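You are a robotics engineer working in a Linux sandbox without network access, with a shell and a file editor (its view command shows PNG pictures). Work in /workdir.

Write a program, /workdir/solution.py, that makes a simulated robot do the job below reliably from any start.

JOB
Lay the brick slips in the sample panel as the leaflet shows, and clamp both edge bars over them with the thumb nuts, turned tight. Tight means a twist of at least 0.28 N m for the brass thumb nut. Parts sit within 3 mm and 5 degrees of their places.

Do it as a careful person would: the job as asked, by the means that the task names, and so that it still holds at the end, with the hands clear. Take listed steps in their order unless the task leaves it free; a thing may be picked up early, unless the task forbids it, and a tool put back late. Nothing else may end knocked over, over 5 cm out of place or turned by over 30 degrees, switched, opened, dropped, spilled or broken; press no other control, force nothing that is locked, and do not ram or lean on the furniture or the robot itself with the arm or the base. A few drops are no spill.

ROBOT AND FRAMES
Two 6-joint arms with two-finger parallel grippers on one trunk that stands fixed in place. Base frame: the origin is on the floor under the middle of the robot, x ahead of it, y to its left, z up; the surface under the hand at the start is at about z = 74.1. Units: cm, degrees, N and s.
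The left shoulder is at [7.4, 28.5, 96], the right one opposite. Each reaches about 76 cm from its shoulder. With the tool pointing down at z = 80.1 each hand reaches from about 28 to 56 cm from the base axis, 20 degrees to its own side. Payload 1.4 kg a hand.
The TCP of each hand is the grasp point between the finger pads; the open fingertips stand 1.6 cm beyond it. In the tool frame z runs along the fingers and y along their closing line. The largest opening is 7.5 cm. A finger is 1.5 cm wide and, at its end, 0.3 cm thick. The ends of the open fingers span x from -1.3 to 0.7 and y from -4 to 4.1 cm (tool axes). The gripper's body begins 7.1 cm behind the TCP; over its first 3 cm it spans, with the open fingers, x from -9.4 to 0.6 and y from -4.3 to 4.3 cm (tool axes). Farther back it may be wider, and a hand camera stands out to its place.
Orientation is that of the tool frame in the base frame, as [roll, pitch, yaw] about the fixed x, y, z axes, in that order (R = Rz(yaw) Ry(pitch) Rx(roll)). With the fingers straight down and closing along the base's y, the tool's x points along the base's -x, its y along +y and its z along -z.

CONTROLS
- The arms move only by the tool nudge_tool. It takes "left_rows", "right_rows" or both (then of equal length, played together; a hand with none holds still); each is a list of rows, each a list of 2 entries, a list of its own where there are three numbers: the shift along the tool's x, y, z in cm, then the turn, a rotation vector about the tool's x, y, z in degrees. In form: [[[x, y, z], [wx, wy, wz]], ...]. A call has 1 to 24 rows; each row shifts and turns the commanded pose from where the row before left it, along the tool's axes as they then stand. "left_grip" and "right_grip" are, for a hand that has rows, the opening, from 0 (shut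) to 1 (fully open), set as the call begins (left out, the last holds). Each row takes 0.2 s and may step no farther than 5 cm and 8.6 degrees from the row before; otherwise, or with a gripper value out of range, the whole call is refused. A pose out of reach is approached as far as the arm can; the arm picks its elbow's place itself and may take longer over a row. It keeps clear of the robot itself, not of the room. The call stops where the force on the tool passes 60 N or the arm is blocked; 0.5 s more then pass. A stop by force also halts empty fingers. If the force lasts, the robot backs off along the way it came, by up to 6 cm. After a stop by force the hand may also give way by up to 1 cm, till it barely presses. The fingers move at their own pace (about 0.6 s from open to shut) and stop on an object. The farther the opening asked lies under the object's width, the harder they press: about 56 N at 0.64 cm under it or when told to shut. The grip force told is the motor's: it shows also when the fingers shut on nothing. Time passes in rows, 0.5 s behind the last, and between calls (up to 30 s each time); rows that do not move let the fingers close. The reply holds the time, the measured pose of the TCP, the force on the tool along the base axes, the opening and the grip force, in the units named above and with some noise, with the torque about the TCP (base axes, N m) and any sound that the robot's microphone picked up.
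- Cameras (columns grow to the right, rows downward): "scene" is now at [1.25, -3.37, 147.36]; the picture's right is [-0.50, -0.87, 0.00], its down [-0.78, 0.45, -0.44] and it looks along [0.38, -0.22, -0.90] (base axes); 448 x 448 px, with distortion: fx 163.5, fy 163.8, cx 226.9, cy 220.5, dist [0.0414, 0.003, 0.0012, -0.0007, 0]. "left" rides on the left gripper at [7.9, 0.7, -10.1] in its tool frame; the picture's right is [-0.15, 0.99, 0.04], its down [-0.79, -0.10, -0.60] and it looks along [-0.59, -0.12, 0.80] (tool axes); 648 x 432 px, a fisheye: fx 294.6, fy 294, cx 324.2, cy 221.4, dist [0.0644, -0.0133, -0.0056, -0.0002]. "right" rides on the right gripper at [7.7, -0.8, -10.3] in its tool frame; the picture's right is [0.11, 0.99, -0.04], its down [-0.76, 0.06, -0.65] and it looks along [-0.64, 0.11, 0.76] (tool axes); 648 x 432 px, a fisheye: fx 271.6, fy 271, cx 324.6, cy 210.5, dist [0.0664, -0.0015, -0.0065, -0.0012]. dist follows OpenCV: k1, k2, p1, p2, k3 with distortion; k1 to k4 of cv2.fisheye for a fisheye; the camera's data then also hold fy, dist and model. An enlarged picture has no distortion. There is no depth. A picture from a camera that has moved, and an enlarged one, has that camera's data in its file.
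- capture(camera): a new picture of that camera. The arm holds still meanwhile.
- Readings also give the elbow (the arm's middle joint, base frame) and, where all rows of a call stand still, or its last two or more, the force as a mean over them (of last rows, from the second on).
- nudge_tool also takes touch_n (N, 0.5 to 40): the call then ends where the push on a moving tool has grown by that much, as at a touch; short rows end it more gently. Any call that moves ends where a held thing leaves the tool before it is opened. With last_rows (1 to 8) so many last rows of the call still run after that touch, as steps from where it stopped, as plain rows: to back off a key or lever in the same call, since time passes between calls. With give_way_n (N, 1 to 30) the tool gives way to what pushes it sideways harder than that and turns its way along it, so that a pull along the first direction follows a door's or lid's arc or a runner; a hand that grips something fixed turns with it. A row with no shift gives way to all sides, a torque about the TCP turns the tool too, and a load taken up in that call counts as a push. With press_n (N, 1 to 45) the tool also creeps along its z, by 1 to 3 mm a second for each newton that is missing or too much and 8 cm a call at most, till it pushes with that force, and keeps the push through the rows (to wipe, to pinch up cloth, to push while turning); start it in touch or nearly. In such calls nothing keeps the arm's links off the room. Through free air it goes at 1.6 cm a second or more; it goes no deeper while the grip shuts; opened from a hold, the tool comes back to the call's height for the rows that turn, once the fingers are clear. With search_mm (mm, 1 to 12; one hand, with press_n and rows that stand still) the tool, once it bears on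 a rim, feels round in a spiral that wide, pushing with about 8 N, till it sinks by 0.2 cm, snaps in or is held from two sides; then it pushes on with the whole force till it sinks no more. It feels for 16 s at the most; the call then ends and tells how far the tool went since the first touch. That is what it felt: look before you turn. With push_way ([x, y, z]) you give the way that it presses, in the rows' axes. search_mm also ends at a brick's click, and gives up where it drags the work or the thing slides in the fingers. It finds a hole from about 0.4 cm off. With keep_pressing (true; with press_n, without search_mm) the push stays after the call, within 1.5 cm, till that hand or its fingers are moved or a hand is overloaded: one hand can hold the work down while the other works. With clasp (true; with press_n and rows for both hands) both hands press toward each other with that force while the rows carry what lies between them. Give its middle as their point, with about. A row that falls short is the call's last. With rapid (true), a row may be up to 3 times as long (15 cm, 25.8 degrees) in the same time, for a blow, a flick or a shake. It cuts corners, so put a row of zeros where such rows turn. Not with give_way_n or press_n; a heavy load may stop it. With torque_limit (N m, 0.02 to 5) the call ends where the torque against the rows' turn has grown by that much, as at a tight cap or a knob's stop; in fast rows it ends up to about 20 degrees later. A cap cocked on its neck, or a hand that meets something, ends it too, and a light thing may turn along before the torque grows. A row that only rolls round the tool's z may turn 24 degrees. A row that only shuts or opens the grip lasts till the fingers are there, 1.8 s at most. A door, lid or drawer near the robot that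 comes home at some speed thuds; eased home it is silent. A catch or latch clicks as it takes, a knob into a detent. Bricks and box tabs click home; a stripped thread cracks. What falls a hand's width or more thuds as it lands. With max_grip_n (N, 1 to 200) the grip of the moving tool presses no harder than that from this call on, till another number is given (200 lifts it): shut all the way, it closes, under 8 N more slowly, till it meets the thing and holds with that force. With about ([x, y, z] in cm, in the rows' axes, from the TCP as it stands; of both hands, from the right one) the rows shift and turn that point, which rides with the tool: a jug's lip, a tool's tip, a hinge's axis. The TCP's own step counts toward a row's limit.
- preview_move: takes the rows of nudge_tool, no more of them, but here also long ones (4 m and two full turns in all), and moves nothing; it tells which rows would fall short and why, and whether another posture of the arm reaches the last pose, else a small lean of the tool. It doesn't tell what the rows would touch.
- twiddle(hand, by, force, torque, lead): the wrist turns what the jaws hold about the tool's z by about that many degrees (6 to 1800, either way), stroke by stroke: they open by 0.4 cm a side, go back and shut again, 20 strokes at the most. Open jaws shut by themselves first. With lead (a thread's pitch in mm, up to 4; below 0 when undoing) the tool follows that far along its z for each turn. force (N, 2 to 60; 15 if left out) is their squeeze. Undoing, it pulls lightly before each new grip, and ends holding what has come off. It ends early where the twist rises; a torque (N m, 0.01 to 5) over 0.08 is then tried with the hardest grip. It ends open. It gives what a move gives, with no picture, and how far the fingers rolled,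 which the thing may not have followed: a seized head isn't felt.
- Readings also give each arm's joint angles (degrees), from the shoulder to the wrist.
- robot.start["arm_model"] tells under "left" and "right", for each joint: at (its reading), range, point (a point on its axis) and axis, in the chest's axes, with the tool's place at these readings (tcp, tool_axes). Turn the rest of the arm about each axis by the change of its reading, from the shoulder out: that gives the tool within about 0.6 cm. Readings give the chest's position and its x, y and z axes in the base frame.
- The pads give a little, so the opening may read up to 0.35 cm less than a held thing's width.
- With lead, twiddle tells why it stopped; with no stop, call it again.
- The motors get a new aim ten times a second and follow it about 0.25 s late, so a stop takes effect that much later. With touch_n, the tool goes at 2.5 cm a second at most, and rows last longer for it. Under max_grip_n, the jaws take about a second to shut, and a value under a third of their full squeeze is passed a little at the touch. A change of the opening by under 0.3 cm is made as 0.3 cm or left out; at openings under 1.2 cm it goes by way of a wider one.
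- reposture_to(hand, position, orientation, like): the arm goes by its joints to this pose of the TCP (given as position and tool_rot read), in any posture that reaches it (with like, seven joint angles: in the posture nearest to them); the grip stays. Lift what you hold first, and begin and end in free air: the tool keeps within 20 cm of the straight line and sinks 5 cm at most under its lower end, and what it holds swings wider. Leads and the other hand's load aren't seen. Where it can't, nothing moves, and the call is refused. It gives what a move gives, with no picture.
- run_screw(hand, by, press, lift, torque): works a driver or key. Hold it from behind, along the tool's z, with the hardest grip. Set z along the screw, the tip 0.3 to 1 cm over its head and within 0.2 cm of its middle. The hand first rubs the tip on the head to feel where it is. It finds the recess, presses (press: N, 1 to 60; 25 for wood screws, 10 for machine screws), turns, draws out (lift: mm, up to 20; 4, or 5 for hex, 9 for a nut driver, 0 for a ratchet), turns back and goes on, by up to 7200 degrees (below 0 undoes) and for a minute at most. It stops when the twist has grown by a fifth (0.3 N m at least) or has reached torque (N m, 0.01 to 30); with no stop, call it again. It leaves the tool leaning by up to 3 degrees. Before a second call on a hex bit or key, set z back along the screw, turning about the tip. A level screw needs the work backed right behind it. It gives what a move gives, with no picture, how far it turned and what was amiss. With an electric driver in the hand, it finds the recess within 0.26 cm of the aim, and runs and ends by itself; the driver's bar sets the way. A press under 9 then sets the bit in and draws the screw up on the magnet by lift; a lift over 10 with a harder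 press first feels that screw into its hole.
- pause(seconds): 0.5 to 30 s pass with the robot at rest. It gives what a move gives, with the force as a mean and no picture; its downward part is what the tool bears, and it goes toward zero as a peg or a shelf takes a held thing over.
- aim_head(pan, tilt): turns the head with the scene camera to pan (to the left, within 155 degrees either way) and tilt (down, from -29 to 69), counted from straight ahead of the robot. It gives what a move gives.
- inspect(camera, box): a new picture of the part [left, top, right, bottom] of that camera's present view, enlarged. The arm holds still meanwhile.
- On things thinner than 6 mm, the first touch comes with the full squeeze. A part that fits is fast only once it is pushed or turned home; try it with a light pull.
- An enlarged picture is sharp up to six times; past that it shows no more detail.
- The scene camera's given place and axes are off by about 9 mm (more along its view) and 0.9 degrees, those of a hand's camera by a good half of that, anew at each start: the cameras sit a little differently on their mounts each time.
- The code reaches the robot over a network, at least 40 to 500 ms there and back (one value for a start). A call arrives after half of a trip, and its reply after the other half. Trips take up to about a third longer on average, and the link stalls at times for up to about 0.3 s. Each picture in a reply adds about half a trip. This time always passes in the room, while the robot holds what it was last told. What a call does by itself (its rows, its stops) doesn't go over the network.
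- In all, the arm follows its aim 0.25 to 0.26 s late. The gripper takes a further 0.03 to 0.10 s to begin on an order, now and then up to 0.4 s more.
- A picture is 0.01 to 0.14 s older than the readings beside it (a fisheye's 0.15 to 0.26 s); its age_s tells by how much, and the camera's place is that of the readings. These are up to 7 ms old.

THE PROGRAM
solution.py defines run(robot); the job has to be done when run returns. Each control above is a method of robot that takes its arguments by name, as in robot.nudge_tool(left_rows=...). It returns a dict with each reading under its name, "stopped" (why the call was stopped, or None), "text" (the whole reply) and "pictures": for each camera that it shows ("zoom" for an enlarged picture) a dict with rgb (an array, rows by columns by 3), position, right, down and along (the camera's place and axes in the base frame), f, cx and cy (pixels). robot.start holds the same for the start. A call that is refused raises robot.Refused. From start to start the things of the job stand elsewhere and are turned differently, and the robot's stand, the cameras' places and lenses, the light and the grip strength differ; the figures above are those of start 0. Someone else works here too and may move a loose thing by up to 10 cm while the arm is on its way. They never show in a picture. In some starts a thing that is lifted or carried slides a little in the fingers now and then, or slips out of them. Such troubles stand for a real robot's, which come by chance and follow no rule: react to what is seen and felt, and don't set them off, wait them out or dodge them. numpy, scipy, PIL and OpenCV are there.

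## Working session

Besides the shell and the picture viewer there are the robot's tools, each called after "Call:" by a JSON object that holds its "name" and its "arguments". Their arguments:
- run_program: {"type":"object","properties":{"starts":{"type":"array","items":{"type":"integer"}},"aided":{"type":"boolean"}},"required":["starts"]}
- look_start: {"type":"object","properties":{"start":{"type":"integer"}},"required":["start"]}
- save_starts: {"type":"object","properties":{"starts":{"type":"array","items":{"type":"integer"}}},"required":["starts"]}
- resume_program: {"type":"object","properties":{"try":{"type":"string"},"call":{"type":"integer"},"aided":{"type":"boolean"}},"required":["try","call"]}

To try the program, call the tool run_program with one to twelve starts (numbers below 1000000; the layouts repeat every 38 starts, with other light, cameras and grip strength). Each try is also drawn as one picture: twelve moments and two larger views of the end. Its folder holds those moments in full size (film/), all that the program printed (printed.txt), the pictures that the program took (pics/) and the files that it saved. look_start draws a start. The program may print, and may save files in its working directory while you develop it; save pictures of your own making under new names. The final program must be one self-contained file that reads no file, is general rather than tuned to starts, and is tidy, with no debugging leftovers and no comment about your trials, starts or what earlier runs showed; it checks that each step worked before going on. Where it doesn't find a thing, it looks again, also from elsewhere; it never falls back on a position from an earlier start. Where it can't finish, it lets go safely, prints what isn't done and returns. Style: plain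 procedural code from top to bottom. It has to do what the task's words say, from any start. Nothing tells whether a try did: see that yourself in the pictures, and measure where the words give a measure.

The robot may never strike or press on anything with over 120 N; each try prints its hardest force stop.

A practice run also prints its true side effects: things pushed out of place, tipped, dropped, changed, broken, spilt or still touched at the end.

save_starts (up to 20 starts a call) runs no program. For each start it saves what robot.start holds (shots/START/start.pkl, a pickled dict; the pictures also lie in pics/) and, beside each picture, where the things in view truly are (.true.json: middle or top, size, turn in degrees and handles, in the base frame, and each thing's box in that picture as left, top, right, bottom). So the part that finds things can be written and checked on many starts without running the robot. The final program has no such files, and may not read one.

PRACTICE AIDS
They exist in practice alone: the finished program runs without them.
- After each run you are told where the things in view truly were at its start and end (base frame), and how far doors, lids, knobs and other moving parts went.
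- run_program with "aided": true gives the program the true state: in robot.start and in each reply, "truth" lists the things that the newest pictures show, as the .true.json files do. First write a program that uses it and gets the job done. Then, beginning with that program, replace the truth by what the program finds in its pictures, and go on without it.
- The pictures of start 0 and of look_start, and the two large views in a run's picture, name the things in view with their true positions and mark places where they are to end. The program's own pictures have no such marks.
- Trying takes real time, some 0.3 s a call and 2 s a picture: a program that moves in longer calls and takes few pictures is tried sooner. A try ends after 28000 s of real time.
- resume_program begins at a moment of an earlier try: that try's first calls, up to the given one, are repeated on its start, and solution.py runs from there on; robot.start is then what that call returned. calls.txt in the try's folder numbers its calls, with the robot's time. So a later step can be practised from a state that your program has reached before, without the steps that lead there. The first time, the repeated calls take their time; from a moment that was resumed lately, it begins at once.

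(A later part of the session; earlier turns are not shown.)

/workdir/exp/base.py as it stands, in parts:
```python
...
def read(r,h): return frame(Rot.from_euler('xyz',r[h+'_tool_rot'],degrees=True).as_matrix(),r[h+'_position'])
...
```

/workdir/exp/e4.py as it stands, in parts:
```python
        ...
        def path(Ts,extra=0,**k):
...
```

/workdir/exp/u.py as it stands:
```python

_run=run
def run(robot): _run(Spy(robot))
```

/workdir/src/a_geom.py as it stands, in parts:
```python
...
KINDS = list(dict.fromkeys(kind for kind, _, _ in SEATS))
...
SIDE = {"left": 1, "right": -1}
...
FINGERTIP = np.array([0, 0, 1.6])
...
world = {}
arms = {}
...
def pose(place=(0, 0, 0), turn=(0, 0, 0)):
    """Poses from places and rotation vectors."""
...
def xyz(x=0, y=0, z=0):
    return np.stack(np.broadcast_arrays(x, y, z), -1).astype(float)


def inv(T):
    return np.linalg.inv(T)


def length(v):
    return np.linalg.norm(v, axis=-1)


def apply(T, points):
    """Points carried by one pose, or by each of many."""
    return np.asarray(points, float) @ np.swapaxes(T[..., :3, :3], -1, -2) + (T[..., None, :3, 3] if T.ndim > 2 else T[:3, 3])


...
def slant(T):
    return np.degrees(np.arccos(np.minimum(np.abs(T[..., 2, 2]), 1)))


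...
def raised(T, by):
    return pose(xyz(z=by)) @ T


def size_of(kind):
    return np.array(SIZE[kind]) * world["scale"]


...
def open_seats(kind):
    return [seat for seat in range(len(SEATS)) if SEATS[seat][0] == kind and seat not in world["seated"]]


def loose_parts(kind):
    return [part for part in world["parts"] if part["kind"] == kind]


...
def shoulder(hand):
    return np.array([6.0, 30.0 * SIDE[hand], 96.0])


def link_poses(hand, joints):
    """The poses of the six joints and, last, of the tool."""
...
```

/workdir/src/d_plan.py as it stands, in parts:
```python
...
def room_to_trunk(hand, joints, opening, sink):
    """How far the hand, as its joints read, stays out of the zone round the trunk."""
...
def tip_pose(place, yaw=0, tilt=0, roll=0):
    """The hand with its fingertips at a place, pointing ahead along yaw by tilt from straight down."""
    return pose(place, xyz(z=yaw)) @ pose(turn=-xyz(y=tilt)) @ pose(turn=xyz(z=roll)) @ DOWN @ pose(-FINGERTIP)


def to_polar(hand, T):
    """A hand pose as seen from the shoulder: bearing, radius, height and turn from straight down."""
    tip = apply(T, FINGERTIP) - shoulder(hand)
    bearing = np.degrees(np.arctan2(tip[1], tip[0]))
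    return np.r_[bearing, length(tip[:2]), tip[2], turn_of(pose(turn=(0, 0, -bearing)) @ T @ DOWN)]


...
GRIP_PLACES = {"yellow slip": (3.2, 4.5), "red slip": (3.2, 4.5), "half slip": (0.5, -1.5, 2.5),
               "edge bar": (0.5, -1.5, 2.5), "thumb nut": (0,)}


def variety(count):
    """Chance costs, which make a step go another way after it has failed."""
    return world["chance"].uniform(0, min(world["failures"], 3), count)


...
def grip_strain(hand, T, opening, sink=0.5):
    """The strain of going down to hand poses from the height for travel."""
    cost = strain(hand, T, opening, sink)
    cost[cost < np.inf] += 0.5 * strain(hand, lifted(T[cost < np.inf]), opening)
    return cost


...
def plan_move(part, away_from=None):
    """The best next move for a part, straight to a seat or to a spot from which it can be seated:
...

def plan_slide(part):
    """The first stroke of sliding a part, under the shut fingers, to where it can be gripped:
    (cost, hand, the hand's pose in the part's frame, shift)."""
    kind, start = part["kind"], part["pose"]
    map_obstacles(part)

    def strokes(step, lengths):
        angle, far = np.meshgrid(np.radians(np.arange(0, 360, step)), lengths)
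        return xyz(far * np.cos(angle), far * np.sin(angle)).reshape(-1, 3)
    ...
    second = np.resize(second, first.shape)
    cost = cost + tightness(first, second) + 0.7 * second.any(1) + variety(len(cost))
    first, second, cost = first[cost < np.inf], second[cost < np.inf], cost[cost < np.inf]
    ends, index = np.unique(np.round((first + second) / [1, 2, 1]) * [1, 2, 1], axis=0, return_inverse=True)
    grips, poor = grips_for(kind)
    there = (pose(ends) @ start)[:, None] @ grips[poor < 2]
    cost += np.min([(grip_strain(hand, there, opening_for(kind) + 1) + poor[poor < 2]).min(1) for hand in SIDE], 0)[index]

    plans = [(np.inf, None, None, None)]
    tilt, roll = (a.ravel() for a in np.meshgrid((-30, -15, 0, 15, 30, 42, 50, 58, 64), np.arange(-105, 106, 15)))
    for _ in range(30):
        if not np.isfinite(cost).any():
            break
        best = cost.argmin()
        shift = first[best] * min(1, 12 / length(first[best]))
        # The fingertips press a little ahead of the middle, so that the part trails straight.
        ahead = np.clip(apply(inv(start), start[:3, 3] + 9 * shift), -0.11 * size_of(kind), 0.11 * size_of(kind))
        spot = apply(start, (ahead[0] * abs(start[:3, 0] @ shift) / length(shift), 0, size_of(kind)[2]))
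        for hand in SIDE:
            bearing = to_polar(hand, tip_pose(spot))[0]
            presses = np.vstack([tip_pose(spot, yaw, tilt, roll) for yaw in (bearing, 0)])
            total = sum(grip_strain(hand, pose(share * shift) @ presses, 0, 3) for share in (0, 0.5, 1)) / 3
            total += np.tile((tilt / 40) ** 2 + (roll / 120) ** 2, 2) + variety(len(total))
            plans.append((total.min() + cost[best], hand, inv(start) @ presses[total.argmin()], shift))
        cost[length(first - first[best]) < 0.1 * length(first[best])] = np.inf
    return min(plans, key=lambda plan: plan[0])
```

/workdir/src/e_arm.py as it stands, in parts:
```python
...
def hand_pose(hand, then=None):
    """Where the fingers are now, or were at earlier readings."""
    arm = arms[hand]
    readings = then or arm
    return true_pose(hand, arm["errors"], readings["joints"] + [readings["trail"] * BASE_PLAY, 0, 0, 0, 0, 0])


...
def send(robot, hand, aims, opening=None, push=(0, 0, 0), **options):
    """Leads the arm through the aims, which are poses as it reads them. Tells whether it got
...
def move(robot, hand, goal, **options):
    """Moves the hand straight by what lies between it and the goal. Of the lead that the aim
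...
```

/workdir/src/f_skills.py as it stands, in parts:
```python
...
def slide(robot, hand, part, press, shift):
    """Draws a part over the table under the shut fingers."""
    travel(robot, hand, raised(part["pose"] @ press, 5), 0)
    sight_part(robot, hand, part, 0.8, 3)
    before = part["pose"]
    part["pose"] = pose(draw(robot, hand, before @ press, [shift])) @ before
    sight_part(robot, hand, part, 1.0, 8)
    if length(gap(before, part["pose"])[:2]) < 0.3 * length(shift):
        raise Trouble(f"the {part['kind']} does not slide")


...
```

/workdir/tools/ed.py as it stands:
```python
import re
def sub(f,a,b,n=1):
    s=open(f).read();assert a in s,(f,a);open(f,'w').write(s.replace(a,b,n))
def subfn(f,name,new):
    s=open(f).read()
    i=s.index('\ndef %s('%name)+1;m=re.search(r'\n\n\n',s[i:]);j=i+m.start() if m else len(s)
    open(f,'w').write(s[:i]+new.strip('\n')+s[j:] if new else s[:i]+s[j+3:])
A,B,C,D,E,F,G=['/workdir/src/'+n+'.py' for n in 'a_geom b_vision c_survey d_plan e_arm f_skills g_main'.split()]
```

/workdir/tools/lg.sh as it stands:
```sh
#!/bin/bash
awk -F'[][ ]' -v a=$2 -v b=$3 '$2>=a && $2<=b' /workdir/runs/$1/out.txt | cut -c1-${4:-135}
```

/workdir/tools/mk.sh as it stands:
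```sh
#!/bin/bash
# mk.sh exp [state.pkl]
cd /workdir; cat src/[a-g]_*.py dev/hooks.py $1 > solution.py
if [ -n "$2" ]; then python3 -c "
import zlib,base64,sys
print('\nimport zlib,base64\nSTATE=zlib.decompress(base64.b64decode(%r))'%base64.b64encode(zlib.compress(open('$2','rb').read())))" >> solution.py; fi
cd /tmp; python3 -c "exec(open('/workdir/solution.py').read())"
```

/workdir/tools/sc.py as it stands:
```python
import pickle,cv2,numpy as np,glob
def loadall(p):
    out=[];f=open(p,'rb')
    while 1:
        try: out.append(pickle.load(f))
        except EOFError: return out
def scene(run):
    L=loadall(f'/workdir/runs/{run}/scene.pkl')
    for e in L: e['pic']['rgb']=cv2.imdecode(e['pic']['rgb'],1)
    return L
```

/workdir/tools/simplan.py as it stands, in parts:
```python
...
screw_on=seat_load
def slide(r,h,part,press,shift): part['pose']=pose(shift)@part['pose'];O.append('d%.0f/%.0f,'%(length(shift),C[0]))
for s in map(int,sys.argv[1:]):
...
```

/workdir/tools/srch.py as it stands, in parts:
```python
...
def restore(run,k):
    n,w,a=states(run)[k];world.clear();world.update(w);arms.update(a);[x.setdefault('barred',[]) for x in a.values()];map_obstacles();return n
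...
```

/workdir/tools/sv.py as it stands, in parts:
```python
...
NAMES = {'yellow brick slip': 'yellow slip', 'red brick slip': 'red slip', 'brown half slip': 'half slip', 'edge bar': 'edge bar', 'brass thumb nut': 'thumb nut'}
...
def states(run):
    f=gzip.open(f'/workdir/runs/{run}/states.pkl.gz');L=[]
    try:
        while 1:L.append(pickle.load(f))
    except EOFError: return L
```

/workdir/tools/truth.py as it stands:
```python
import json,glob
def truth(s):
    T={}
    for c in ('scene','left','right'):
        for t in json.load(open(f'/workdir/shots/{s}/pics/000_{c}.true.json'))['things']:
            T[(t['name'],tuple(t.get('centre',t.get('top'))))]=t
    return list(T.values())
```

```bash
cd /workdir && cat > /tmp/t.py <<'E'
exec(open('/workdir/tools/sv.py').read())
arms['right']=dict(mount=pose((8.1,0,-10.5)))
j=np.array([[-24,21,130,56,101,21.]]);print(link_poses('right',j)[-1][0],room_to_trunk('right',j,0,3))
for s in range(38):
    for t in truth(s):
        if t['name'] in NAMES:
            c=np.array(t['centre']);r=min(length((c-shoulder(h))[:2]) for h in SIDE)
            if c[0]<21.5 or r>65: print(s,t['name'],c,t['yaw'],'r %.1f'%r)
E
python3 /tmp/t.py; grep -h "truly, at the start" -r runs/038_start9/*.txt | head -1 | cut -c1-50; grep -h " travel right" runs/038_start9/out.txt | tail -3; grep -h CALIB runs/038_start9/out.txt runs/038_start34/out.txt runs/036_start9/out.txt
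```

```text
[[ -0.65   0.59  -0.48  18.15]
 [  0.67   0.74   0.01 -37.19]
 [  0.36  -0.32  -0.87  82.59]
 [  0.     0.     0.     1.  ]] [0.51]
0 brown half slip [ 54.4 -76.7  74.8] -28.0 r 67.3
1 brown half slip [ 71.1 -43.7  75.3] 169.0 r 66.5
2 brown half slip [72.3  5.1 73.9] -22.0 r 70.8
2 brown half slip [ 71.  -46.7  73.9] 23.0 r 67.1
4 edge bar [ 20.6 -16.6  73.6] -7.0 r 19.8
4 edge bar [ 18.9 -44.3  73.6] -9.0 r 19.3
5 brown half slip [72.1  1.6 74.6] -67.0 r 71.9
5 edge bar [ 20.  -28.5  74.3] -2.0 r 14.1
6 brown half slip [75.1 -8.8 75.5] -128.0 r 72.3
6 brown half slip [ 64.9 -66.7  75.5] -138.0 r 69.4
8 brown half slip [ 70.  -60.6  74.5] 6.0 r 70.9
9 edge bar [ 18.5 -14.1  74. ] -5.0 r 20.2
9 edge bar [ 16.9 -38.9  74. ] -4.0 r 14.1
10 brown half slip [64.8 -0.9 74.8] 143.0 r 65.6
11 brown half slip [76.2 23.4 74.4] -64.0 r 70.5
11 brown half slip [ 68.9 -54.4  74.4] 98.0 r 67.5
12 brown half slip [ 61.1 -65.5  75.5] 151.0 r 65.5
12 brass thumb nut [66.8  1.1 75.5] 102.0 r 67.3
15 brown half slip [ 72.  -42.2  74.1] -92.0 r 67.1
16 edge bar [19.3  5.  74.5] 8.0 r 28.3
16 edge bar [ 21.2 -20.2  74.5] 4.0 r 18.1
17 yellow brick slip [19.5 22.6 74.6] 92.0 r 15.4
17 edge bar [20.4 -6.  74.3] 8.0 r 28.0
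20 edge bar [ 21.3 -35.2  75.4] -7.0 r 16.2
24 brown half slip [ 64.3 -68.3  74.6] -62.0 r 69.8
25 brown half slip [67.2  7.6 74.9] 138.0 r 65.2
26 brass thumb nut [ 74.2 -42.5  75.3] -53.0 r 69.3
27 edge bar [ 21.4 -31.7  75.5] -5.0 r 15.5
29 brown half slip [ 69.2 -52.2  74.4] -97.0 r 67.0
30 brown half slip [ 69.6 -55.3  74.7] -93.0 r 68.4
30 edge bar [20.3 31.  74.4] 7.0 r 14.3
32 edge bar [19.1 -3.2 75.2] 2.0 r 29.8
32 edge bar [ 19.2 -28.7  75.2] 8.0 r 13.3
34 edge bar [21.4 -5.3 75.3] 1.0 r 29.1
34 edge bar [ 18.  -34.7  75.3] -7.0 r 12.9
35 brown half slip [ 67.8 -56.2  74.6] -143.0 r 67.1
37 edge bar [ 20.3 -33.5  75.5] -3.0 r 14.7
[437 t773]   travel right 1 [  1.49 -55.61  97.6 ] [-98.   5.  98.  80.  91.   7.]
[447 t794]   travel right 2 [  1.49 -55.61  97.6 ] [-98.   6.  98.  80.  91.   6.]
[455 t810]   travel right 1 [  1.49 -55.61  97.6 ] [-97.   6.  98.  79.  91.   6.]
[31 t71] CALIBRATED left 1.054 [ 0.   0.   1.1 -1.8 -0.2  0.8 -0.   0.3  0.3 -0.1 -0.7 -0.7  0.3 -1.1 -0.2  0.  -0.7  0.   0.1]
[51 t110] CALIBRATED right 1.054 [-0.7 -0.7  0.9 -4.1 -0.7 -4.7  0.4  0.7  0.4 -0.8  0.2  0.5 -0.3 -0.5 -0.1 -0.   0.   0.2  0.4]
[64 t144] CALIBRATED left 1.074 [ 0.1 -0.3  0.8 -1.6 -0.2  0.8  0.2  0.2 -0.1  0.4 -0.8 -1.6  0.4 -1.  -0.   0.  -0.6  0.   0.1]
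[64 t144] CALIBRATED right 1.074 [-0.6  0.1 -0.1 -3.5 -0.7 -4.7  0.1  0.4  0.6 -0.7 -0.5 -0.7 -0.3 -0.4  0.  -0.  -0.1  0.2  0.4]
[33 t82] CALIBRATED left 0.966 [-0.2 -0.3 -0.5 -1.5  0.1  1.7  0.4 -0.  -0.  -0.2 -0.5  0.2  1.1 -0.4  0.3  0.2  0.  -0.8  0.6]
[53 t126] CALIBRATED right 0.966 [ 0.4  2.9 -2.4  2.   1.2  4.2 -0.5 -0.4  1.6  0.3 -1.9 -0.5 -0.  -0.8  0.5  0.1 -0.2  0.1  0.2]
[64 t156] CALIBRATED left 0.921 [-0.  -0.5  0.7 -1.6 -0.   1.9  0.2  0.2  0.6 -1.2 -0.3  2.1  0.6 -1.  -0.1  0.1 -0.1 -0.8  0.5]
[64 t156] CALIBRATED right 0.921 [ 0.4  0.3  0.3  1.1  1.3  4.2  0.2  0.2  1.  -0.2 -0.4  2.2  0.1 -1.1 -0.   0.  -0.   0.   0.2]
[31 t70] CALIBRATED left 1.054 play 0.10 [ 0.   0.2  1.  -1.5 -0.2  0.8 -0.1  0.4  0.4  0.  -0.7 -1.  -0.1 -1.2 -0.2 -0.  -0.7  0.   0. ]
[51 t110] CALIBRATED right 1.054 play 0.20 [-0.7 -0.8  1.  -4.  -0.6 -4.7  0.6  0.6  0.5 -0.8  0.2  0.5 -0.3 -0.5 -0.2 -0.   0.1  0.1  0.4]
[62 t139] CALIBRATED left 1.074 play 0.07 [ 0.1 -0.2  0.6 -1.2 -0.   0.9  0.3  0.3  0.   0.5 -0.9 -1.9 -0.1 -1.1 -0.   0.  -0.6  0.   0.1]
[62 t139] CALIBRATED right 1.074 play 0.17 [-0.6 -0.   0.  -3.5 -0.7 -4.6  0.2  0.3  0.7 -0.7 -0.4 -0.7 -0.3 -0.4 -0.  -0.  -0.   0.2  0.4]
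```

```bash
cd /workdir && python3 - <<'E'
import sys;sys.path.insert(0,'tools')
from ed import *
s=open(D).read()
i=s.index("    plans = [(np.inf, None, None, None)]\n    tilt, roll")
s=s[:i]+'''    plans = [(np.inf, None, None, None)]
    for _ in range(30):
        if not np.isfinite(cost).any():
            break
        best = cost.argmin()
        shift = first[best] * min(1, 12 / length(first[best]))
        for hand in SIDE:
            effort, press = best_press(hand, part, shift)
            plans.append((effort + cost[best], hand, press, shift))
        cost[length(first - first[best]) < 0.1 * length(first[best])] = np.inf
    return min(plans, key=lambda plan: plan[0])


'''
s=s.replace("def plan_slide(",'''def best_press(hand, part, shift):
    """The least strain of drawing a part along, and the hand's pose in the part's frame for that.
    The fingertips press ahead of the middle, so that the part trails straight."""
    size, way = size_of(part["kind"]), shift @ part["pose"][:3, :3]
    foremost = way * ((size[:2] / 2 - 1.2) / (np.abs(way[:2]) + 1e-9)).min()
    bearing = to_polar(hand, tip_pose(part["pose"][:3, 3]))[0]
    ahead, yaw, tilt, roll = (a.ravel() for a in np.meshgrid((0.25, 1), (bearing, 0), (-30, -15, 0, 15, 30, PAD_TILT, 50, 58, 64), np.arange(-105, 106, 15)))
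    presses = tip_pose(apply(part["pose"], ahead[:, None] * foremost + xyz(z=size[2])), yaw, tilt, roll)
    cost = sum(grip_strain(hand, pose(share * shift) @ presses, 0, 3) for share in (0, 0.5, 1)) / 3
    cost += ahead + (tilt / 40) ** 2 + 5 * (tilt > PAD_TILT) + (roll / 120) ** 2 + variety(len(cost))
    return cost.min(), inv(part["pose"]) @ presses[cost.argmin()]


def plan_slide(''',1)
s=s.replace('''"thumb nut": (0,)}
''','''"thumb nut": (0,)}
# Tilted farther than this, the shut fingers touch with their slippery backs instead of their pads.
PAD_TILT = 43
''',1)
open(D,'w').write(s)
subfn(F,'draw','''
def draw(robot, hand, touch, shifts, force=7):
    """Presses the shut fingers down at a pose, draws them along and rises. Gives how far they went."""
    arm, ramp = arms[hand], 1 + force // 2
    move(robot, hand, raised(touch, 1.2))
    move(robot, hand, raised(touch, -0.2), touch_n=25)
    going = send(robot, hand, [arm["aim"]] * ramp, push=xyz(z=-force))
    for shift in shifts:
        aims = [pose(share * shift) @ arm["aim"] for share in np.linspace(0, 1, int(5 + length(shift) / 0.7))]
        going = going and send(robot, hand, aims, push=force * (0.6 * shift / length(shift) - xyz(z=1)))
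    send(robot, hand, [arm["aim"]] * ramp)
    gone = apply(hand_pose(hand) - touch, FINGERTIP) * [1, 1, 0]
    move(robot, hand, raised(hand_pose(hand), 5.5))
    return gone
''')
sub(F,'''    part["pose"] = pose(draw(robot, hand, before @ press, [shift])) @ before''','''    force = 7 if slant(before @ press) < 35 else 14 + 2 * world["failures"]
    part["pose"] = pose(draw(robot, hand, before @ press, [shift], force)) @ before''')
E
sed -i "s|O.append('d%.0f/%.0f,'%(length(shift),C\[0\]))|O.append('d%.0f/%.0f@%.0f,'%(length(shift),C[0],slant(press)))|" tools/simplan.py
(python3 tools/simplan.py $(seq 0 18) > /tmp/s1.txt 2>&1 &) ; python3 tools/simplan.py $(seq 19 37) > /tmp/s2.txt 2>&1; sleep 25; cat /tmp/s1.txt /tmp/s2.txt
```

```text
0  Y:R-1,R2, R:R0,s7,R0, H:R1,L2,d8/2@30,R-2,d12/5@43,R5, E:R-2,R7, T:R-2,R5, 6s
1  Y:R-2,L-1, R:R2,R3, H:L-2,L1,d11/3@30,R-2,d11/6@43,R1, E:R-3,L-1, T:s7,R-3,s10,L-3, 7s
2  Y:R-1,L1, R:R0,s8,R1, H:R6,L8,d12/6@43,L3,d11/7@43,R2, E:R-3,L4, T:R-2,s6,L-2, 11s
3  Y:R-1,L-1, R:R0,R2, H:L-2,R-0,R7,R11, E:R-1,d12/8@15,d11/4@15,R5, T:R-3,L-3, 10s
4  Y:R-1,R2, R:R0,R1, H:L-1,R1,R2,R7, E:R3,d12/8@15,d8/5@15,L10, T:R-2,R6, 6s
5  Y:R-1,R2, R:R-0,L2, H:L-2,R-2,R0,d12/7@43,L6, E:d3/5@15,L-1,d12/7@30,d8/4@0,R-3, T:R-3,s6,L-3, 7s
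6  Y:R-1,L2, R:R0,d11/6@15,R2, H:L-1,R2,d12/6@43,d8/2@30,R-2,d12/9@43,R9, E:R-2,R11, T:R0,s8,L-1, 10s
7  Y:R-1,L0, R:R0,s7,R1, H:L-2,L4,d12/4@30,R-0,d11/7@30,d8/3@30,R-2, E:R-3,R5, T:R-3,s7,L-3, 11s
8  Y:R-1,R2, R:R1,R6, H:L-1,L1,R6,d12/6@43,R4, E:R-3,L-2, T:s6,L-3,s7,R-3, 10s
9  Y:R-1,L1, R:R0,R1, H:L-2,R-2,R1,L2, E:d11/7@15,R0,d12/10@30,d12/7@30,d8/3@15,L-3, T:R-3,s5,L-3, 11s
10  Y:R-1,L1, R:R0,L4, H:R-2,L1,L8,d11/3@30,R-2, E:R-1,R13, T:R-3,s7,L-2, 10s
11  Y:R-1,L-1, R:R0,R4, H:L-2,R4,d12/5@43,R2,d12/8@43,d11/4@30,L2, E:R-3,L-3, T:s6,L-3,s7,R-3, 12s
12  Y:R-1,R2, R:R0,s14,R7, H:L-2,R3,R7,L8, E:R-3,R4, T:s7,R-3,s15,L1, 10s
13  Y:R-1,ROOMs15,d12/7@15,d11/3@15,R2, R:L5,s10,R3, H:L-2,L-2,R-2,R0, E:R-3,d12/10@15,d12/7@15,d5/2@15,L-3, T:L-3,s4,R-3, 10s
14  Y:L-1,R-1, R:R-0,L3, H:R-2,L-2,L-2,R-0, E:R-2,L-1, T:L-3,R-2, 5s
15  Y:R-1,L0, R:R-0,R0, H:L-1,L0,R3,d12/8@43,d12/4@30,R0, E:R-3,L-2, T:R2,s6,L-3, 9s
16  Y:L-1,s9,R2, R:R0,R2, H:L-2,R-2,L-2,d8/2@15,R-2, E:d12/7@15,d12/4@15,R1,d12/10@30,d8/6@30,d8/2@15,L-3, T:R-3,s5,L-3, 11s
17  Y:R-1,d3/9@30,d5/8@15,L3, R:R-0,L3, H:L-2,L-1,R0,R4, E:R-0,d12/9@15,s17,L-3, T:s6,L-3,s6,R-3, 10s
18  Y:R-2,L-1, R:R0,L2, H:L-2,R-1,L0,R6, E:L-1,R-0, T:R-3,s6,L-3, 9s
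19  Y:R-1,L2, R:R0,R2, H:L-1,R3,L4,d8/3@30,R-1, E:R-3,R4, T:s5,R-3,s7,L-3, 10s
20  Y:R-1,L-1, R:R2,d2/1@15,R1, H:R0,L2,R7,d11/3@30,L-1, E:d12/4@15,R-0,d3/6@15,L2, T:R-2,R4, 13s
21  Y:R-1,L-1, R:L0,R1, H:R-2,R-1,L3,d8/3@30,L-1, E:L-3,R-3, T:R-3,s6,L-3, 4s
22  Y:R-1,L0, R:R0,R6, H:L-2,R-2,L2,R6, E:R-3,L-3, T:s5,L-3,s8,R-3, 10s
23  Y:R-1,R2, R:L2,R2, H:R-2,L1,L3,d11/3@30,R-1, E:d5/6@15,L-1,d12/9@15,d8/5@15,R-2, T:R-3,R4, 10s
24  Y:R-1,R2, R:R-0,s7,R0, H:R-1,L6,R8,d12/5@43,R6, E:R-2,R9, T:R-3,s12,R3, 10s
25  Y:R-1,L1, R:R0,R1, H:L-2,R-1,L7,d12/4@30,R-1, E:R-3,R5, T:R-1,s8,L-3, 8s
26  Y:L-1,L8, R:R0,R2, H:L-1,R-1,L5,R5, E:R-3,L-3, T:s7,R-3,s17,L-3, 5s
27  Y:R-1,L-0, R:R0,R1, H:L-2,L-0,R2,R2, E:d12/5@15,R5,d12/7@15,L-1, T:R-3,L-1, 9s
28  Y:R-1,d8/2@15,L0, R:R0,R3, H:L-2,R1,R6,d11/4@30,R4, E:R-2,d12/8@15,d12/5@15,d11/3@15,R4, T:R-2,s6,L-3, 12s
29  Y:R-1,L-0, R:R0,R8, H:L-1,R6,d8/3@30,L2,d12/5@43,d5/2@15,R-2, E:R-3,L-2, T:s7,R-3,s8,L-3, 13s
30  Y:L-1,d2/8@15,R3, R:R0,R0, H:L-2,R-2,R3,d12/5@43,d5/2@15,R4, E:L1,d8/3@15,s5,R-2, T:R-3,R6, 7s
31  Y:R-1,L-1, R:R0,s10,R4, H:L-2,R-2,L-0,d12/4@30,R-2, E:L-3,R-3, T:R-2,s7,L-3, 4s
32  Y:R-1,R3, R:R0,L4, H:R-2,R-2,L-1,L3, E:d12/8@30,R6,d12/11@30,d11/7@30,d8/2@15,L-3, T:s5,R-3,s10,L-3, 12s
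33  Y:R-1,L1, R:R-0,L2, H:R-2,L4,d3/2@15,R-1,d12/12@43,d8/6@30,d11/3@30,s14,R7, E:R-3,L4, T:s6,R-3,s14,L-1, 12s
34  Y:R-1,L-1, R:R-0,L1, H:L-2,R-2,L0,R1, E:d12/6@15,L-1,d12/18@30,d12/10@15,d8/7@15,R-1, T:L-3,s4,R-3, 12s
35  Y:R-1,L0, R:R0,L3, H:L-2,R1,d8/2@30,L4,d12/5@43,R1, E:R-3,R5, T:s6,R-3,s7,L-3, 7s
36  Y:R-1,L2, R:R0,R1, H:L-2,R4,L5,R7, E:R-3,R5, T:L-1,s7,R-3, 7s
37  Y:R-1,L-1, R:R0,R2, H:L-1,R0,R2,d11/4@30,L-0, E:R6,d12/6@30,R6, T:R-3,R4, 8s
```

```bash
cd /workdir && cat > /tmp/t.py <<'E'
exec(open('/workdir/tools/srch.py').read())
for run,ns in (('038_start34',(407,)),('038_start9',None),('038_start32',None),('038_start6',(307,467)),('038_start16',None)):
    S=states(run)
    for k,(n,w,a) in enumerate(S):
        restore(run,k);kind=[x for x in KINDS if open_seats(x)][0]
        if (ns and n in ns) or (not ns and kind=='edge bar' and w['failures']==0):
            for p in loose_parts(kind):
                c=plan_move(p)[0];s=plan_slide(p)
                print(run,n,p['pose'][:2,3],'%.1f %.1f'%(c,s[0]),s[1],s[3],s[2] is not None and (slant(s[2]).round(),apply(s[2],FINGERTIP)))
E
python3 /tmp/t.py
```

```text
038_start34 407 [ 17.23 -35.15] inf 7.8 right [  1.25 -11.93   0.  ] (np.float64(30.0), array([-0.6 , -0.14,  0.92]))
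038_start9 405 [ 19.3  -14.91] inf 9.7 right [ 1.25 11.93  0.  ] (np.float64(15.0), array([ 9.54, -0.21,  1.07]))
038_start9 405 [ 17.39 -39.45] inf 6.0 right [ -0. -11.   0.] (np.float64(15.0), array([-9.54, -0.79,  1.07]))
038_start32 399 [ 19.86 -30.25] inf 8.8 right [ -0. -12.   0.] (np.float64(30.0), array([-1.5 ,  0.19,  1.04]))
038_start32 399 [20.4  -4.73] inf 11.6 left [ 0. 12.  0.] (np.float64(30.0), array([ 2.3 , -0.06,  1.04]))
038_start32 409 [ 19.61 -42.44] inf 4.1 right [ 1.66 -7.83  0.  ] (np.float64(0.0), array([-9.19, -0.71,  1.01]))
038_start32 409 [20.4  -4.73] inf 11.6 left [ 0. 12.  0.] (np.float64(30.0), array([ 2.3 , -0.06,  1.04]))
038_start6 307 [75.62 -8.98] inf 15.1 right [-11.74   2.49   0.  ] (np.float64(58.0), array([-0.72,  1.47,  1.41]))
038_start6 307 [ 66.16 -67.02] inf 7.0 right [-11.74   2.49   0.  ] (np.float64(43.0), array([-1.03,  1.47,  1.41]))
038_start6 467 [75.61 -8.98] inf 15.5 right [-11.93   1.25   0.  ] (np.float64(58.0), array([-0.91,  1.47,  1.41]))
038_start16 415 [ 22.09 -20.58] inf 7.2 right [ -0. -12.   0.] (np.float64(15.0), array([-2.24,  0.13,  1.01]))
038_start16 415 [20.39  4.66] inf 10.1 left [ 0. 12.  0.] (np.float64(30.0), array([ 1.42, -0.18,  1.01]))
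038_start16 425 [ 21.61 -32.23] inf 4.4 right [  1.25 -11.93   0.  ] (np.float64(15.0), array([-2.24, -0.12,  1.01]))
038_start16 425 [20.39  4.66] inf 10.1 left [ 0. 12.  0.] (np.float64(30.0), array([ 1.42, -0.18,  1.01]))
038_start16 434 [ 21.03 -44.17] 3.5 2.0 right [ 3.25 -7.31  0.  ] (np.float64(14.0), array([-0.46, -0.18,  1.02]))
038_start16 434 [20.39  4.66] inf 10.1 left [ 0. 12.  0.] (np.float64(30.0), array([ 1.42, -0.18,  1.01]))
038_start16 457 [20.39  4.66] inf 10.1 left [ 0. 12.  0.] (np.float64(30.0), array([ 1.42, -0.18,  1.01]))
038_start16 470 [19.98 17.58] inf 5.8 left [1.66 7.83 0.  ] (np.float64(30.0), array([ 0.55, -0.18,  1.01]))
```

```bash
cd /workdir && tools/lg.sh 038_start16 640 684 150 | grep -E "swing|TIGHT"; echo; tools/lg.sh 038_start12 548 588 150 | grep -E "swing|TIGHT"
```

```text
[640 t1070]   swing True 1 12 [-0.07 -0.03 -0.14 -0.02  0.26  0.43] Tz 0.09 2.49 [4.9, -0.7, -0.7]
[641 t1073]   swing True 1 156 [-0.11 -0.18  0.02 -0.15  0.07 -0.24] Tz -0.08 4.2 [4.9, 0.1, -1.2]
[642 t1074]   swing True 1 153 [-0.18 -0.14 -0.02 -0.18  0.12  0.34] Tz 0.05 2.53 [0.8, -0.4, 1.1]
[643 t1080]   swing True 1 12 [-0.05  0.05 -0.1   0.02  0.48  0.63] Tz 0.08 2.53 [2.9, -0.5, -0.1]
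[644 t1083]   swing True 1 156 [-0.11 -0.17  0.02  0.04  0.    0.06] Tz -0.06 4.12 [0.7, 0.2, 0.1]
[645 t1085]   swing True 1 153 [-0.16 -0.13 -0.05  0.11  0.01  0.74] Tz 0.07 2.51 [0.9, -1.1, 0.1]
[646 t1090]   swing True 1 12 [-0.09  0.   -0.07  0.08  0.29  0.43] Tz 0.08 2.53 [0.1, -0.1, 0.1]
[647 t1093]   swing True 1 156 [ 0.02 -0.22  0.04  0.17  0.07  0.06] Tz -0.06 4.12 [4.6, -0.4, -1.5]
[648 t1095]   swing True 1 153 [-0.18 -0.18  0.03  0.03  0.37  0.22] Tz 0.11 2.49 [-4.9, -1.3, 0.2]
[649 t1100]   swing True 1 12 [-0.09  0.03 -0.02 -0.05  0.35  0.53] Tz 0.12 2.47 [-0.2, 1.5, -1.0]
[650 t1104]   swing True 1 156 [-0.02 -0.27  0.03  0.14 -0.03 -0.24] Tz -0.07 4.16 [2.5, 0.4, -2.4]
[651 t1105]   swing True 1 153 [-0.19 -0.2  -0.05  0.12  0.33  0.14] Tz 0.08 2.49 [-3.6, 0.0, -0.2]
[652 t1111]   swing True 1 12 [-0.07 -0.   -0.07  0.46  0.4   0.53] Tz 0.1 2.47 [3.1, -0.5, -0.2]
[653 t1114]   swing True 1 156 [-0.02 -0.17  0.03 -0.06  0.04 -0.04] Tz -0.06 4.16 [6.4, -1.0, -2.5]
[654 t1116]   swing True 1 153 [-0.19 -0.1  -0.04  0.25  0.39  0.23] Tz 0.08 2.51 [-4.8, -0.7, -0.8]
[655 t1121]   swing True 1 12 [-0.09 -0.05 -0.06 -0.01  0.57  0.73] Tz 0.1 2.51 [-0.3, 1.3, 0.8]
[656 t1124]   swing True 1 156 [ 0.14 -0.22  0.03  0.1   0.2  -0.24] Tz -0.06 4.1 [5.5, 0.0, -1.4]
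[657 t1126]   swing True 1 153 [-0.13 -0.13 -0.03  0.23  0.61  0.58] Tz 0.07 2.51 [-2.5, 0.0, -0.6]
[658 t1128]   swing False 1 12 [ -0.19  -0.43   0.     0.6    1.32 115.53] Tz -0.1 2.51 [5.0, 1.7, 0.1]
[659 t1129]   swing True 1 156 [-0.23 -0.05 -0.28  0.2   0.78  1.05] Tz -0.05 4.1 [4.6, 0.4, -1.6]
[660 t1131]   swing True 1 153 [-0.14 -0.06 -0.32 -0.02  0.48  2.46] Tz 0.26 2.51 [-0.9, -1.4, -0.2]
[661 t1132]   swing True 1 151 [-0.13 -0.05 -0.34 -0.09  0.32  3.3 ] Tz 0.22 2.51 [-2.8, -0.9, -0.4]
[662 t1133]   swing True 1 148 [-0.1   0.03 -0.34 -0.16  0.51  2.74] Tz 0.17 2.49 [-3.1, -0.5, -0.5]
[663 t1134]   swing True 1 146 [-0.08  0.05 -0.31 -0.08  0.29  2.64] Tz 0.15 2.47 [-6.0, 0.8, -0.2]
[663 t1134] TIGHTEN False 5 0.08499999999999999 0.15
[664 t1135]   swing True 1 156 [-0.01 -0.01 -0.25  0.17  0.38  0.85] Tz -0.04 4.16 [5.9, 0.2, -2.5]
[665 t1137]   swing True 1 153 [-0.1  -0.01 -0.31  0.14  0.31  3.01] Tz 0.26 2.51 [-0.2, -1.2, 0.6]
[666 t1139]   swing False 1 12 [  0.04  -0.21  -0.34   0.29   0.78 125.43] Tz -0.01 2.45 [1.5, 0.9, 2.1]
[667 t1140]   swing True 1 156 [-0.22 -0.1  -0.22  0.01  0.54  0.25] Tz -0.06 4.14 [3.2, -0.1, -0.5]
[668 t1142]   swing True 1 153 [-0.14 -0.14 -0.24 -0.18  0.32  2.54] Tz 0.28 2.51 [0.7, -0.9, 0.2]
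[669 t1143]   swing True 1 151 [-0.15 -0.13 -0.25 -0.22  0.27  3.14] Tz 0.33 2.51 [-3.4, -1.5, -0.3]
[670 t1144]   swing True 1 148 [-0.16 -0.11 -0.26 -0.41  0.18  3.31] Tz 0.35 2.51 [-1.7, -0.9, 1.2]
[671 t1145]   swing True 1 146 [-0.12 -0.04 -0.26 -0.16  0.56  2.74] Tz 0.29 2.51 [-1.3, -0.3, 0.3]
[672 t1145]   swing True 1 144 [-0.06  0.01 -0.27 -0.23  0.3   2.44] Tz 0.2 2.49 [-2.2, 0.7, 0.6]
[673 t1146]   swing True 1 141 [-0.04  0.04 -0.26 -0.21  0.22  2.54] Tz 0.19 2.49 [-0.7, 2.2, 1.0]
[673 t1146] TIGHTEN False 7 0.08499999999999999 0.19
[674 t1148]   swing True 1 156 [-0.09 -0.17 -0.35  0.07  0.72  0.35] Tz -0.08 4.18 [3.3, -0.3, -2.2]
[675 t1149]   swing True 1 153 [-0.13 -0.19 -0.34  0.    0.78  2.84] Tz 0.45 2.53 [-2.2, -1.2, 0.0]
[676 t1152]   swing False 1 12 [  0.06  -0.22  -0.37   0.58   0.82 117.43] Tz 0.12 2.47 [0.3, 0.6, 1.0]
[677 t1153]   swing True 1 156 [-0.03 -0.05 -0.21 -0.06  0.67 -0.25] Tz -0.06 4.16 [4.0, -0.1, -0.4]
[678 t1155]   swing True 1 153 [-0.07 -0.07 -0.23 -0.14  0.74  2.2 ] Tz 0.38 2.51 [1.1, -0.4, 0.1]
[679 t1156]   swing True 1 151 [-0.1  -0.06 -0.24 -0.22  0.81  2.9 ] Tz 0.44 2.51 [-5.4, -1.8, -0.2]
[680 t1156]   swing True 1 148 [-0.09 -0.   -0.24 -0.27  0.99  3.13] Tz 0.51 2.51 [-4.3, -0.8, -0.2]
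[681 t1157]   swing True 1 146 [-0.05  0.03 -0.26 -0.25  0.6   3.14] Tz 0.39 2.51 [-3.5, -0.3, 1.1]
[682 t1158]   swing True 1 144 [-0.    0.08 -0.24 -0.41  0.4   2.64] Tz 0.38 2.51 [0.8, -0.9, -0.4]
[683 t1159]   swing True 1 141 [-0.02  0.09 -0.26 -0.42  0.46  2.54] Tz 0.3 2.51 [-2.9, -0.9, 0.1]
[683 t1159] TIGHTEN True 7 0.08499999999999999 0.3

[548 t1136]   swing True 1 162 [-0.1   0.11  0.03 -0.03 -0.1  -0.25] Tz -0.07 4.27 [7.0, -2.3, -1.1]
[549 t1138]   swing True 1 159 [-0.07  0.1  -0.04 -0.19 -0.54  0.27] Tz -0.01 2.64 [-2.6, -0.4, -0.6]
[550 t1144]   swing True 1 18 [ 0.04 -0.05 -0.02 -1.35 -0.52 -0.26] Tz 0.08 2.63 [8.8, -4.8, 0.2]
[551 t1147]   swing True 1 162 [-0.1   0.11 -0.   -0.09  0.04 -0.35] Tz -0.06 4.33 [5.6, -1.9, -1.8]
[552 t1149]   swing True 1 159 [-0.07  0.1  -0.09 -0.25 -0.39 -0.03] Tz 0.06 2.66 [-4.0, 1.0, -0.3]
[553 t1155]   swing True 1 18 [-0.   -0.03 -0.09 -1.02 -0.14 -0.38] Tz 0.06 2.64 [-1.7, 0.2, -0.4]
[554 t1158]   swing True 1 162 [-0.09  0.09 -0.01 -0.35 -0.5  -0.63] Tz -0.02 4.34 [7.2, -2.4, -1.7]
[555 t1160]   swing True 1 159 [-0.07  0.08 -0.07 -0.43 -0.53  0.07] Tz 0.02 2.66 [-1.3, -1.1, -0.3]
[556 t1162]   swing False 1 18 [ -0.    -0.33  -0.07  -1.4    1.4  128.02] Tz 0.04 2.66 [0.7, -0.3, 1.2]
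[557 t1164]   swing True 1 162 [-0.13  0.16 -0.45  0.31  0.83  0.67] Tz -0.05 4.27 [7.4, -2.3, -2.0]
[559 t1168]   swing True 1 159 [-0.05  0.07 -0.26 -0.02  0.59  1.25] Tz 0.1 2.66 [-4.2, 0.4, 1.2]
[560 t1169]   swing True 1 157 [-0.07  0.1  -0.24  0.05  0.7   1.5 ] Tz 0.07 2.65 [-3.4, 0.8, 0.2]
[561 t1170]   swing True 1 154 [-0.03  0.1  -0.25  0.07  0.73  1.89] Tz 0.11 2.64 [-4.0, -0.3, 0.6]
[562 t1171]   swing True 1 152 [-0.02  0.07 -0.27 -0.02  0.59  2.21] Tz 0.24 2.63 [-7.2, 2.2, 0.0]
[562 t1171] TIGHTEN False 6 0.07500000000000001 0.24
[563 t1173]   swing True 1 162 [-0.17  0.11 -0.53  0.33  1.14  0.45] Tz -0.06 4.33 [3.9, -1.4, -0.8]
[565 t1176]   swing True 1 159 [-0.08  0.06 -0.22  0.06  0.55  1.06] Tz 0.09 2.66 [-5.6, 1.2, 0.5]
[566 t1178]   swing False 1 18 [  0.04  -0.32  -0.16   0.08   0.83 135.15] Tz -0.08 2.62 [4.0, -1.4, 3.4]
[567 t1179]   swing True 1 162 [-0.2  -0.   -0.5  -0.07  1.21  0.56] Tz -0.04 4.32 [3.7, -0.8, -1.7]
[569 t1183]   swing True 1 159 [-0.07  0.08 -0.29 -0.    0.58  1.84] Tz 0.21 2.66 [-4.6, 1.4, -0.1]
[570 t1184]   swing True 1 157 [-0.03  0.08 -0.3   0.04  0.59  2.34] Tz 0.1 2.66 [-3.4, 1.4, 0.8]
[571 t1185]   swing True 1 154 [-0.01  0.12 -0.3   0.16  0.68  1.9 ] Tz 0.08 2.63 [-4.2, 1.6, -0.1]
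[572 t1186]   swing True 1 152 [-0.01  0.17 -0.28  0.21  0.56  2.49] Tz 0.23 2.62 [-3.9, 1.8, -0.9]
[572 t1186] TIGHTEN False 6 0.07500000000000001 0.23
[573 t1188]   swing True 1 162 [-0.13  0.12 -0.56 -0.14  1.02  1.14] Tz -0.03 4.32 [4.5, -1.4, -0.5]
[575 t1191]   swing True 1 159 [-0.03  0.14 -0.26 -0.09  0.61  2.14] Tz 0.27 2.66 [-1.8, -1.6, 0.1]
[576 t1193]   swing False 1 18 [  0.09  -0.22  -0.25   0.24   0.98 134.63] Tz -0.04 2.62 [2.7, -0.9, 1.4]
[577 t1195]   swing True 1 162 [-0.12  0.17 -0.5   0.05  0.94  1.17] Tz -0.05 4.31 [8.2, -2.7, -2.8]
[579 t1198]   swing True 1 159 [-0.08  0.01 -0.06 -0.3   0.17  1.96] Tz 0.16 2.66 [-4.0, 1.1, 1.3]
[580 t1199]   swing True 1 157 [-0.09 -0.01 -0.06 -0.42  0.16  2.27] Tz 0.17 2.66 [-3.2, 1.0, 1.7]
[581 t1200]   swing True 1 154 [-0.05  0.03 -0.04 -0.38  0.19  1.66] Tz 0.15 2.64 [-1.3, -0.1, 1.5]
[582 t1201]   swing True 1 152 [-0.01  0.07 -0.05 -0.29  0.17  2.37] Tz 0.25 2.63 [-4.2, 1.0, 1.7]
[583 t1203]   swing True 1 150 [ 0.    0.06 -0.07 -0.37  0.26  2.87] Tz 0.29 2.62 [-3.7, 1.2, 2.1]
[584 t1204]   swing True 1 147 [ 0.03  0.1  -0.06 -0.23  0.43  3.89] Tz 0.36 2.62 [-3.3, 1.6, 1.9]
[585 t1205]   swing True 1 144 [ 0.01  0.09 -0.07 -0.34  0.68  3.86] Tz 0.55 2.62 [-5.7, 2.7, 2.0]
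[586 t1206]   swing True 1 142 [ 0.04  0.11 -0.06 -0.38  0.62  4.79] Tz 0.48 2.62 [-4.0, 0.6, 1.9]
[587 t1207]   swing True 1 140 [ 0.06  0.12 -0.06 -0.45  0.72  5.01] Tz 0.6 2.62 [-4.8, 1.2, 0.9]
[587 t1207] TIGHTEN True 11 0.07500000000000001 0.6
```

```bash
cd /workdir && grep -l "left the tool" runs/*/out.txt; for r in 036_start17 038_start33 038_start6; do echo $r; grep -hE "left the tool|STARTED|PICKED.*thumb" runs/$r/out.txt | cut -c1-150; done; python3 - <<'E'
import sys;sys.path.insert(0,'/workdir/tools')
from truth import truth
import os
S=sorted(int(s) for s in os.listdir('/workdir/shots'));print(S)
print({(t['name'],round(t.get('tilt',0))) for s in S for t in truth(s)})
print([t for t in truth(0) if 'nut' in t['name']][0])
E
tools/mk.sh exp/u.py
```

```text
runs/030_start0/out.txt
runs/036_start17/out.txt
runs/038_start12/out.txt
runs/038_start33/out.txt
runs/038_start6/out.txt
036_start17
[446 t726] PICKED left thumb nut 9 vs plan [-0.1   0.03 -0.05  0.32  0.04 -0.08] open 2.52 2.7003508771929825
[462 t750] PICKED left thumb nut 10 vs plan [ 0.   -0.03  0.26 -0.07 -0.36 -0.29] open 2.55 2.7003508771929825
[463 t753] STOP nudge_tool stopped in row 9 (left hand): the held thing left the tool; the commanded pose is now the measured one
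[517 t844] PICKED left thumb nut 20 vs plan [ 0.08 -0.39 -0.27  0.08 -0.11  0.02] open 2.52 2.7003508771929825
[539 t872] STARTED left 10 22 126 -18 true [ -0.22  -0.18   1.38 179.  ]
[601 t1042] PICKED right thumb nut 11 vs plan [ 0.01 -0.02 -0.15  0.    0.5  -0.24] open 2.48 2.7003508771929825
[617 t1066] PICKED right thumb nut 10 vs plan [-0.01 -0.03  0.32  0.01 -0.25 -0.15] open 2.55 2.7003508771929825
[631 t1090] STARTED right 11 14 156 12 true [ 0.1  -0.01  0.78  0.  ]
038_start33
[365 t570] PICKED right thumb nut 8 vs plan [ 0.17  0.15 -0.07  0.3   0.23  0.2 ] open 2.38 2.527017543859649
[367 t574] STOP nudge_tool stopped in row 1 (right hand): the held thing left the tool; the commanded pose is now the measured one
[516 t807] PICKED right thumb nut 9 vs plan [-0.01 -0.1   0.01  0.04  0.03  0.11] open 2.37 2.527017543859649
[538 t836] STARTED right 11 22 180 36 true [-0.01  0.14  0.67  0.  ]
[595 t981] PICKED right thumb nut 8 vs plan [ 0.03  0.09  0.15  0.2   0.24 -0.37] open 2.39 2.527017543859649
[613 t1022] PICKED left thumb nut 9 vs plan [-0.04 -0.06 -0.11 -0.07  0.03 -0.06] open 2.35 2.527017543859649
[624 t1041] STARTED left 10 11 192 144 true [ 0.01 -0.14  0.77  0.  ]
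038_start6
[443 t856] PICKED right thumb nut 11 vs plan [-0.01 -0.    0.48 -0.25 -0.02 -0.18] open 2.28 2.4357894736842103
[444 t858] STOP nudge_tool stopped in row 6 (right hand): the held thing left the tool; the commanded pose is now the measured one
[461 t896] PICKED right thumb nut 9 vs plan [-0.07  0.02  0.09  0.09  0.38 -0.14] open 2.28 2.4357894736842103
[0, 1, 2, 3, 4, 5, 6, 7, 8, 9, 10, 11, 12, 13, 14, 15, 16, 17, 18, 19, 20, 21, 22, 23, 24, 25, 26, 27, 28, 29, 30, 31, 32, 33, 34, 35, 36, 37, 38, 39]
{('fence nut', 0), ('edge bar', 0), ('brass thumb nut', 0), ('cross screwdriver', 0), ('handle knob', 0), ('yellow brick slip', 0), ('sample panel', 0), ('brown half slip', 0), ('leaflet', 0), ('red brick slip', 0)}
{'name': 'brass thumb nut', 'centre': [53.1, -49.5, 74.8], 'size': [2.5, 2.5, 1.4], 'yaw': 83.0, 'tilt': 0, 'foot_top_z': [74.1, 75.5], 'box': [313, 250, 326, 262]}
```

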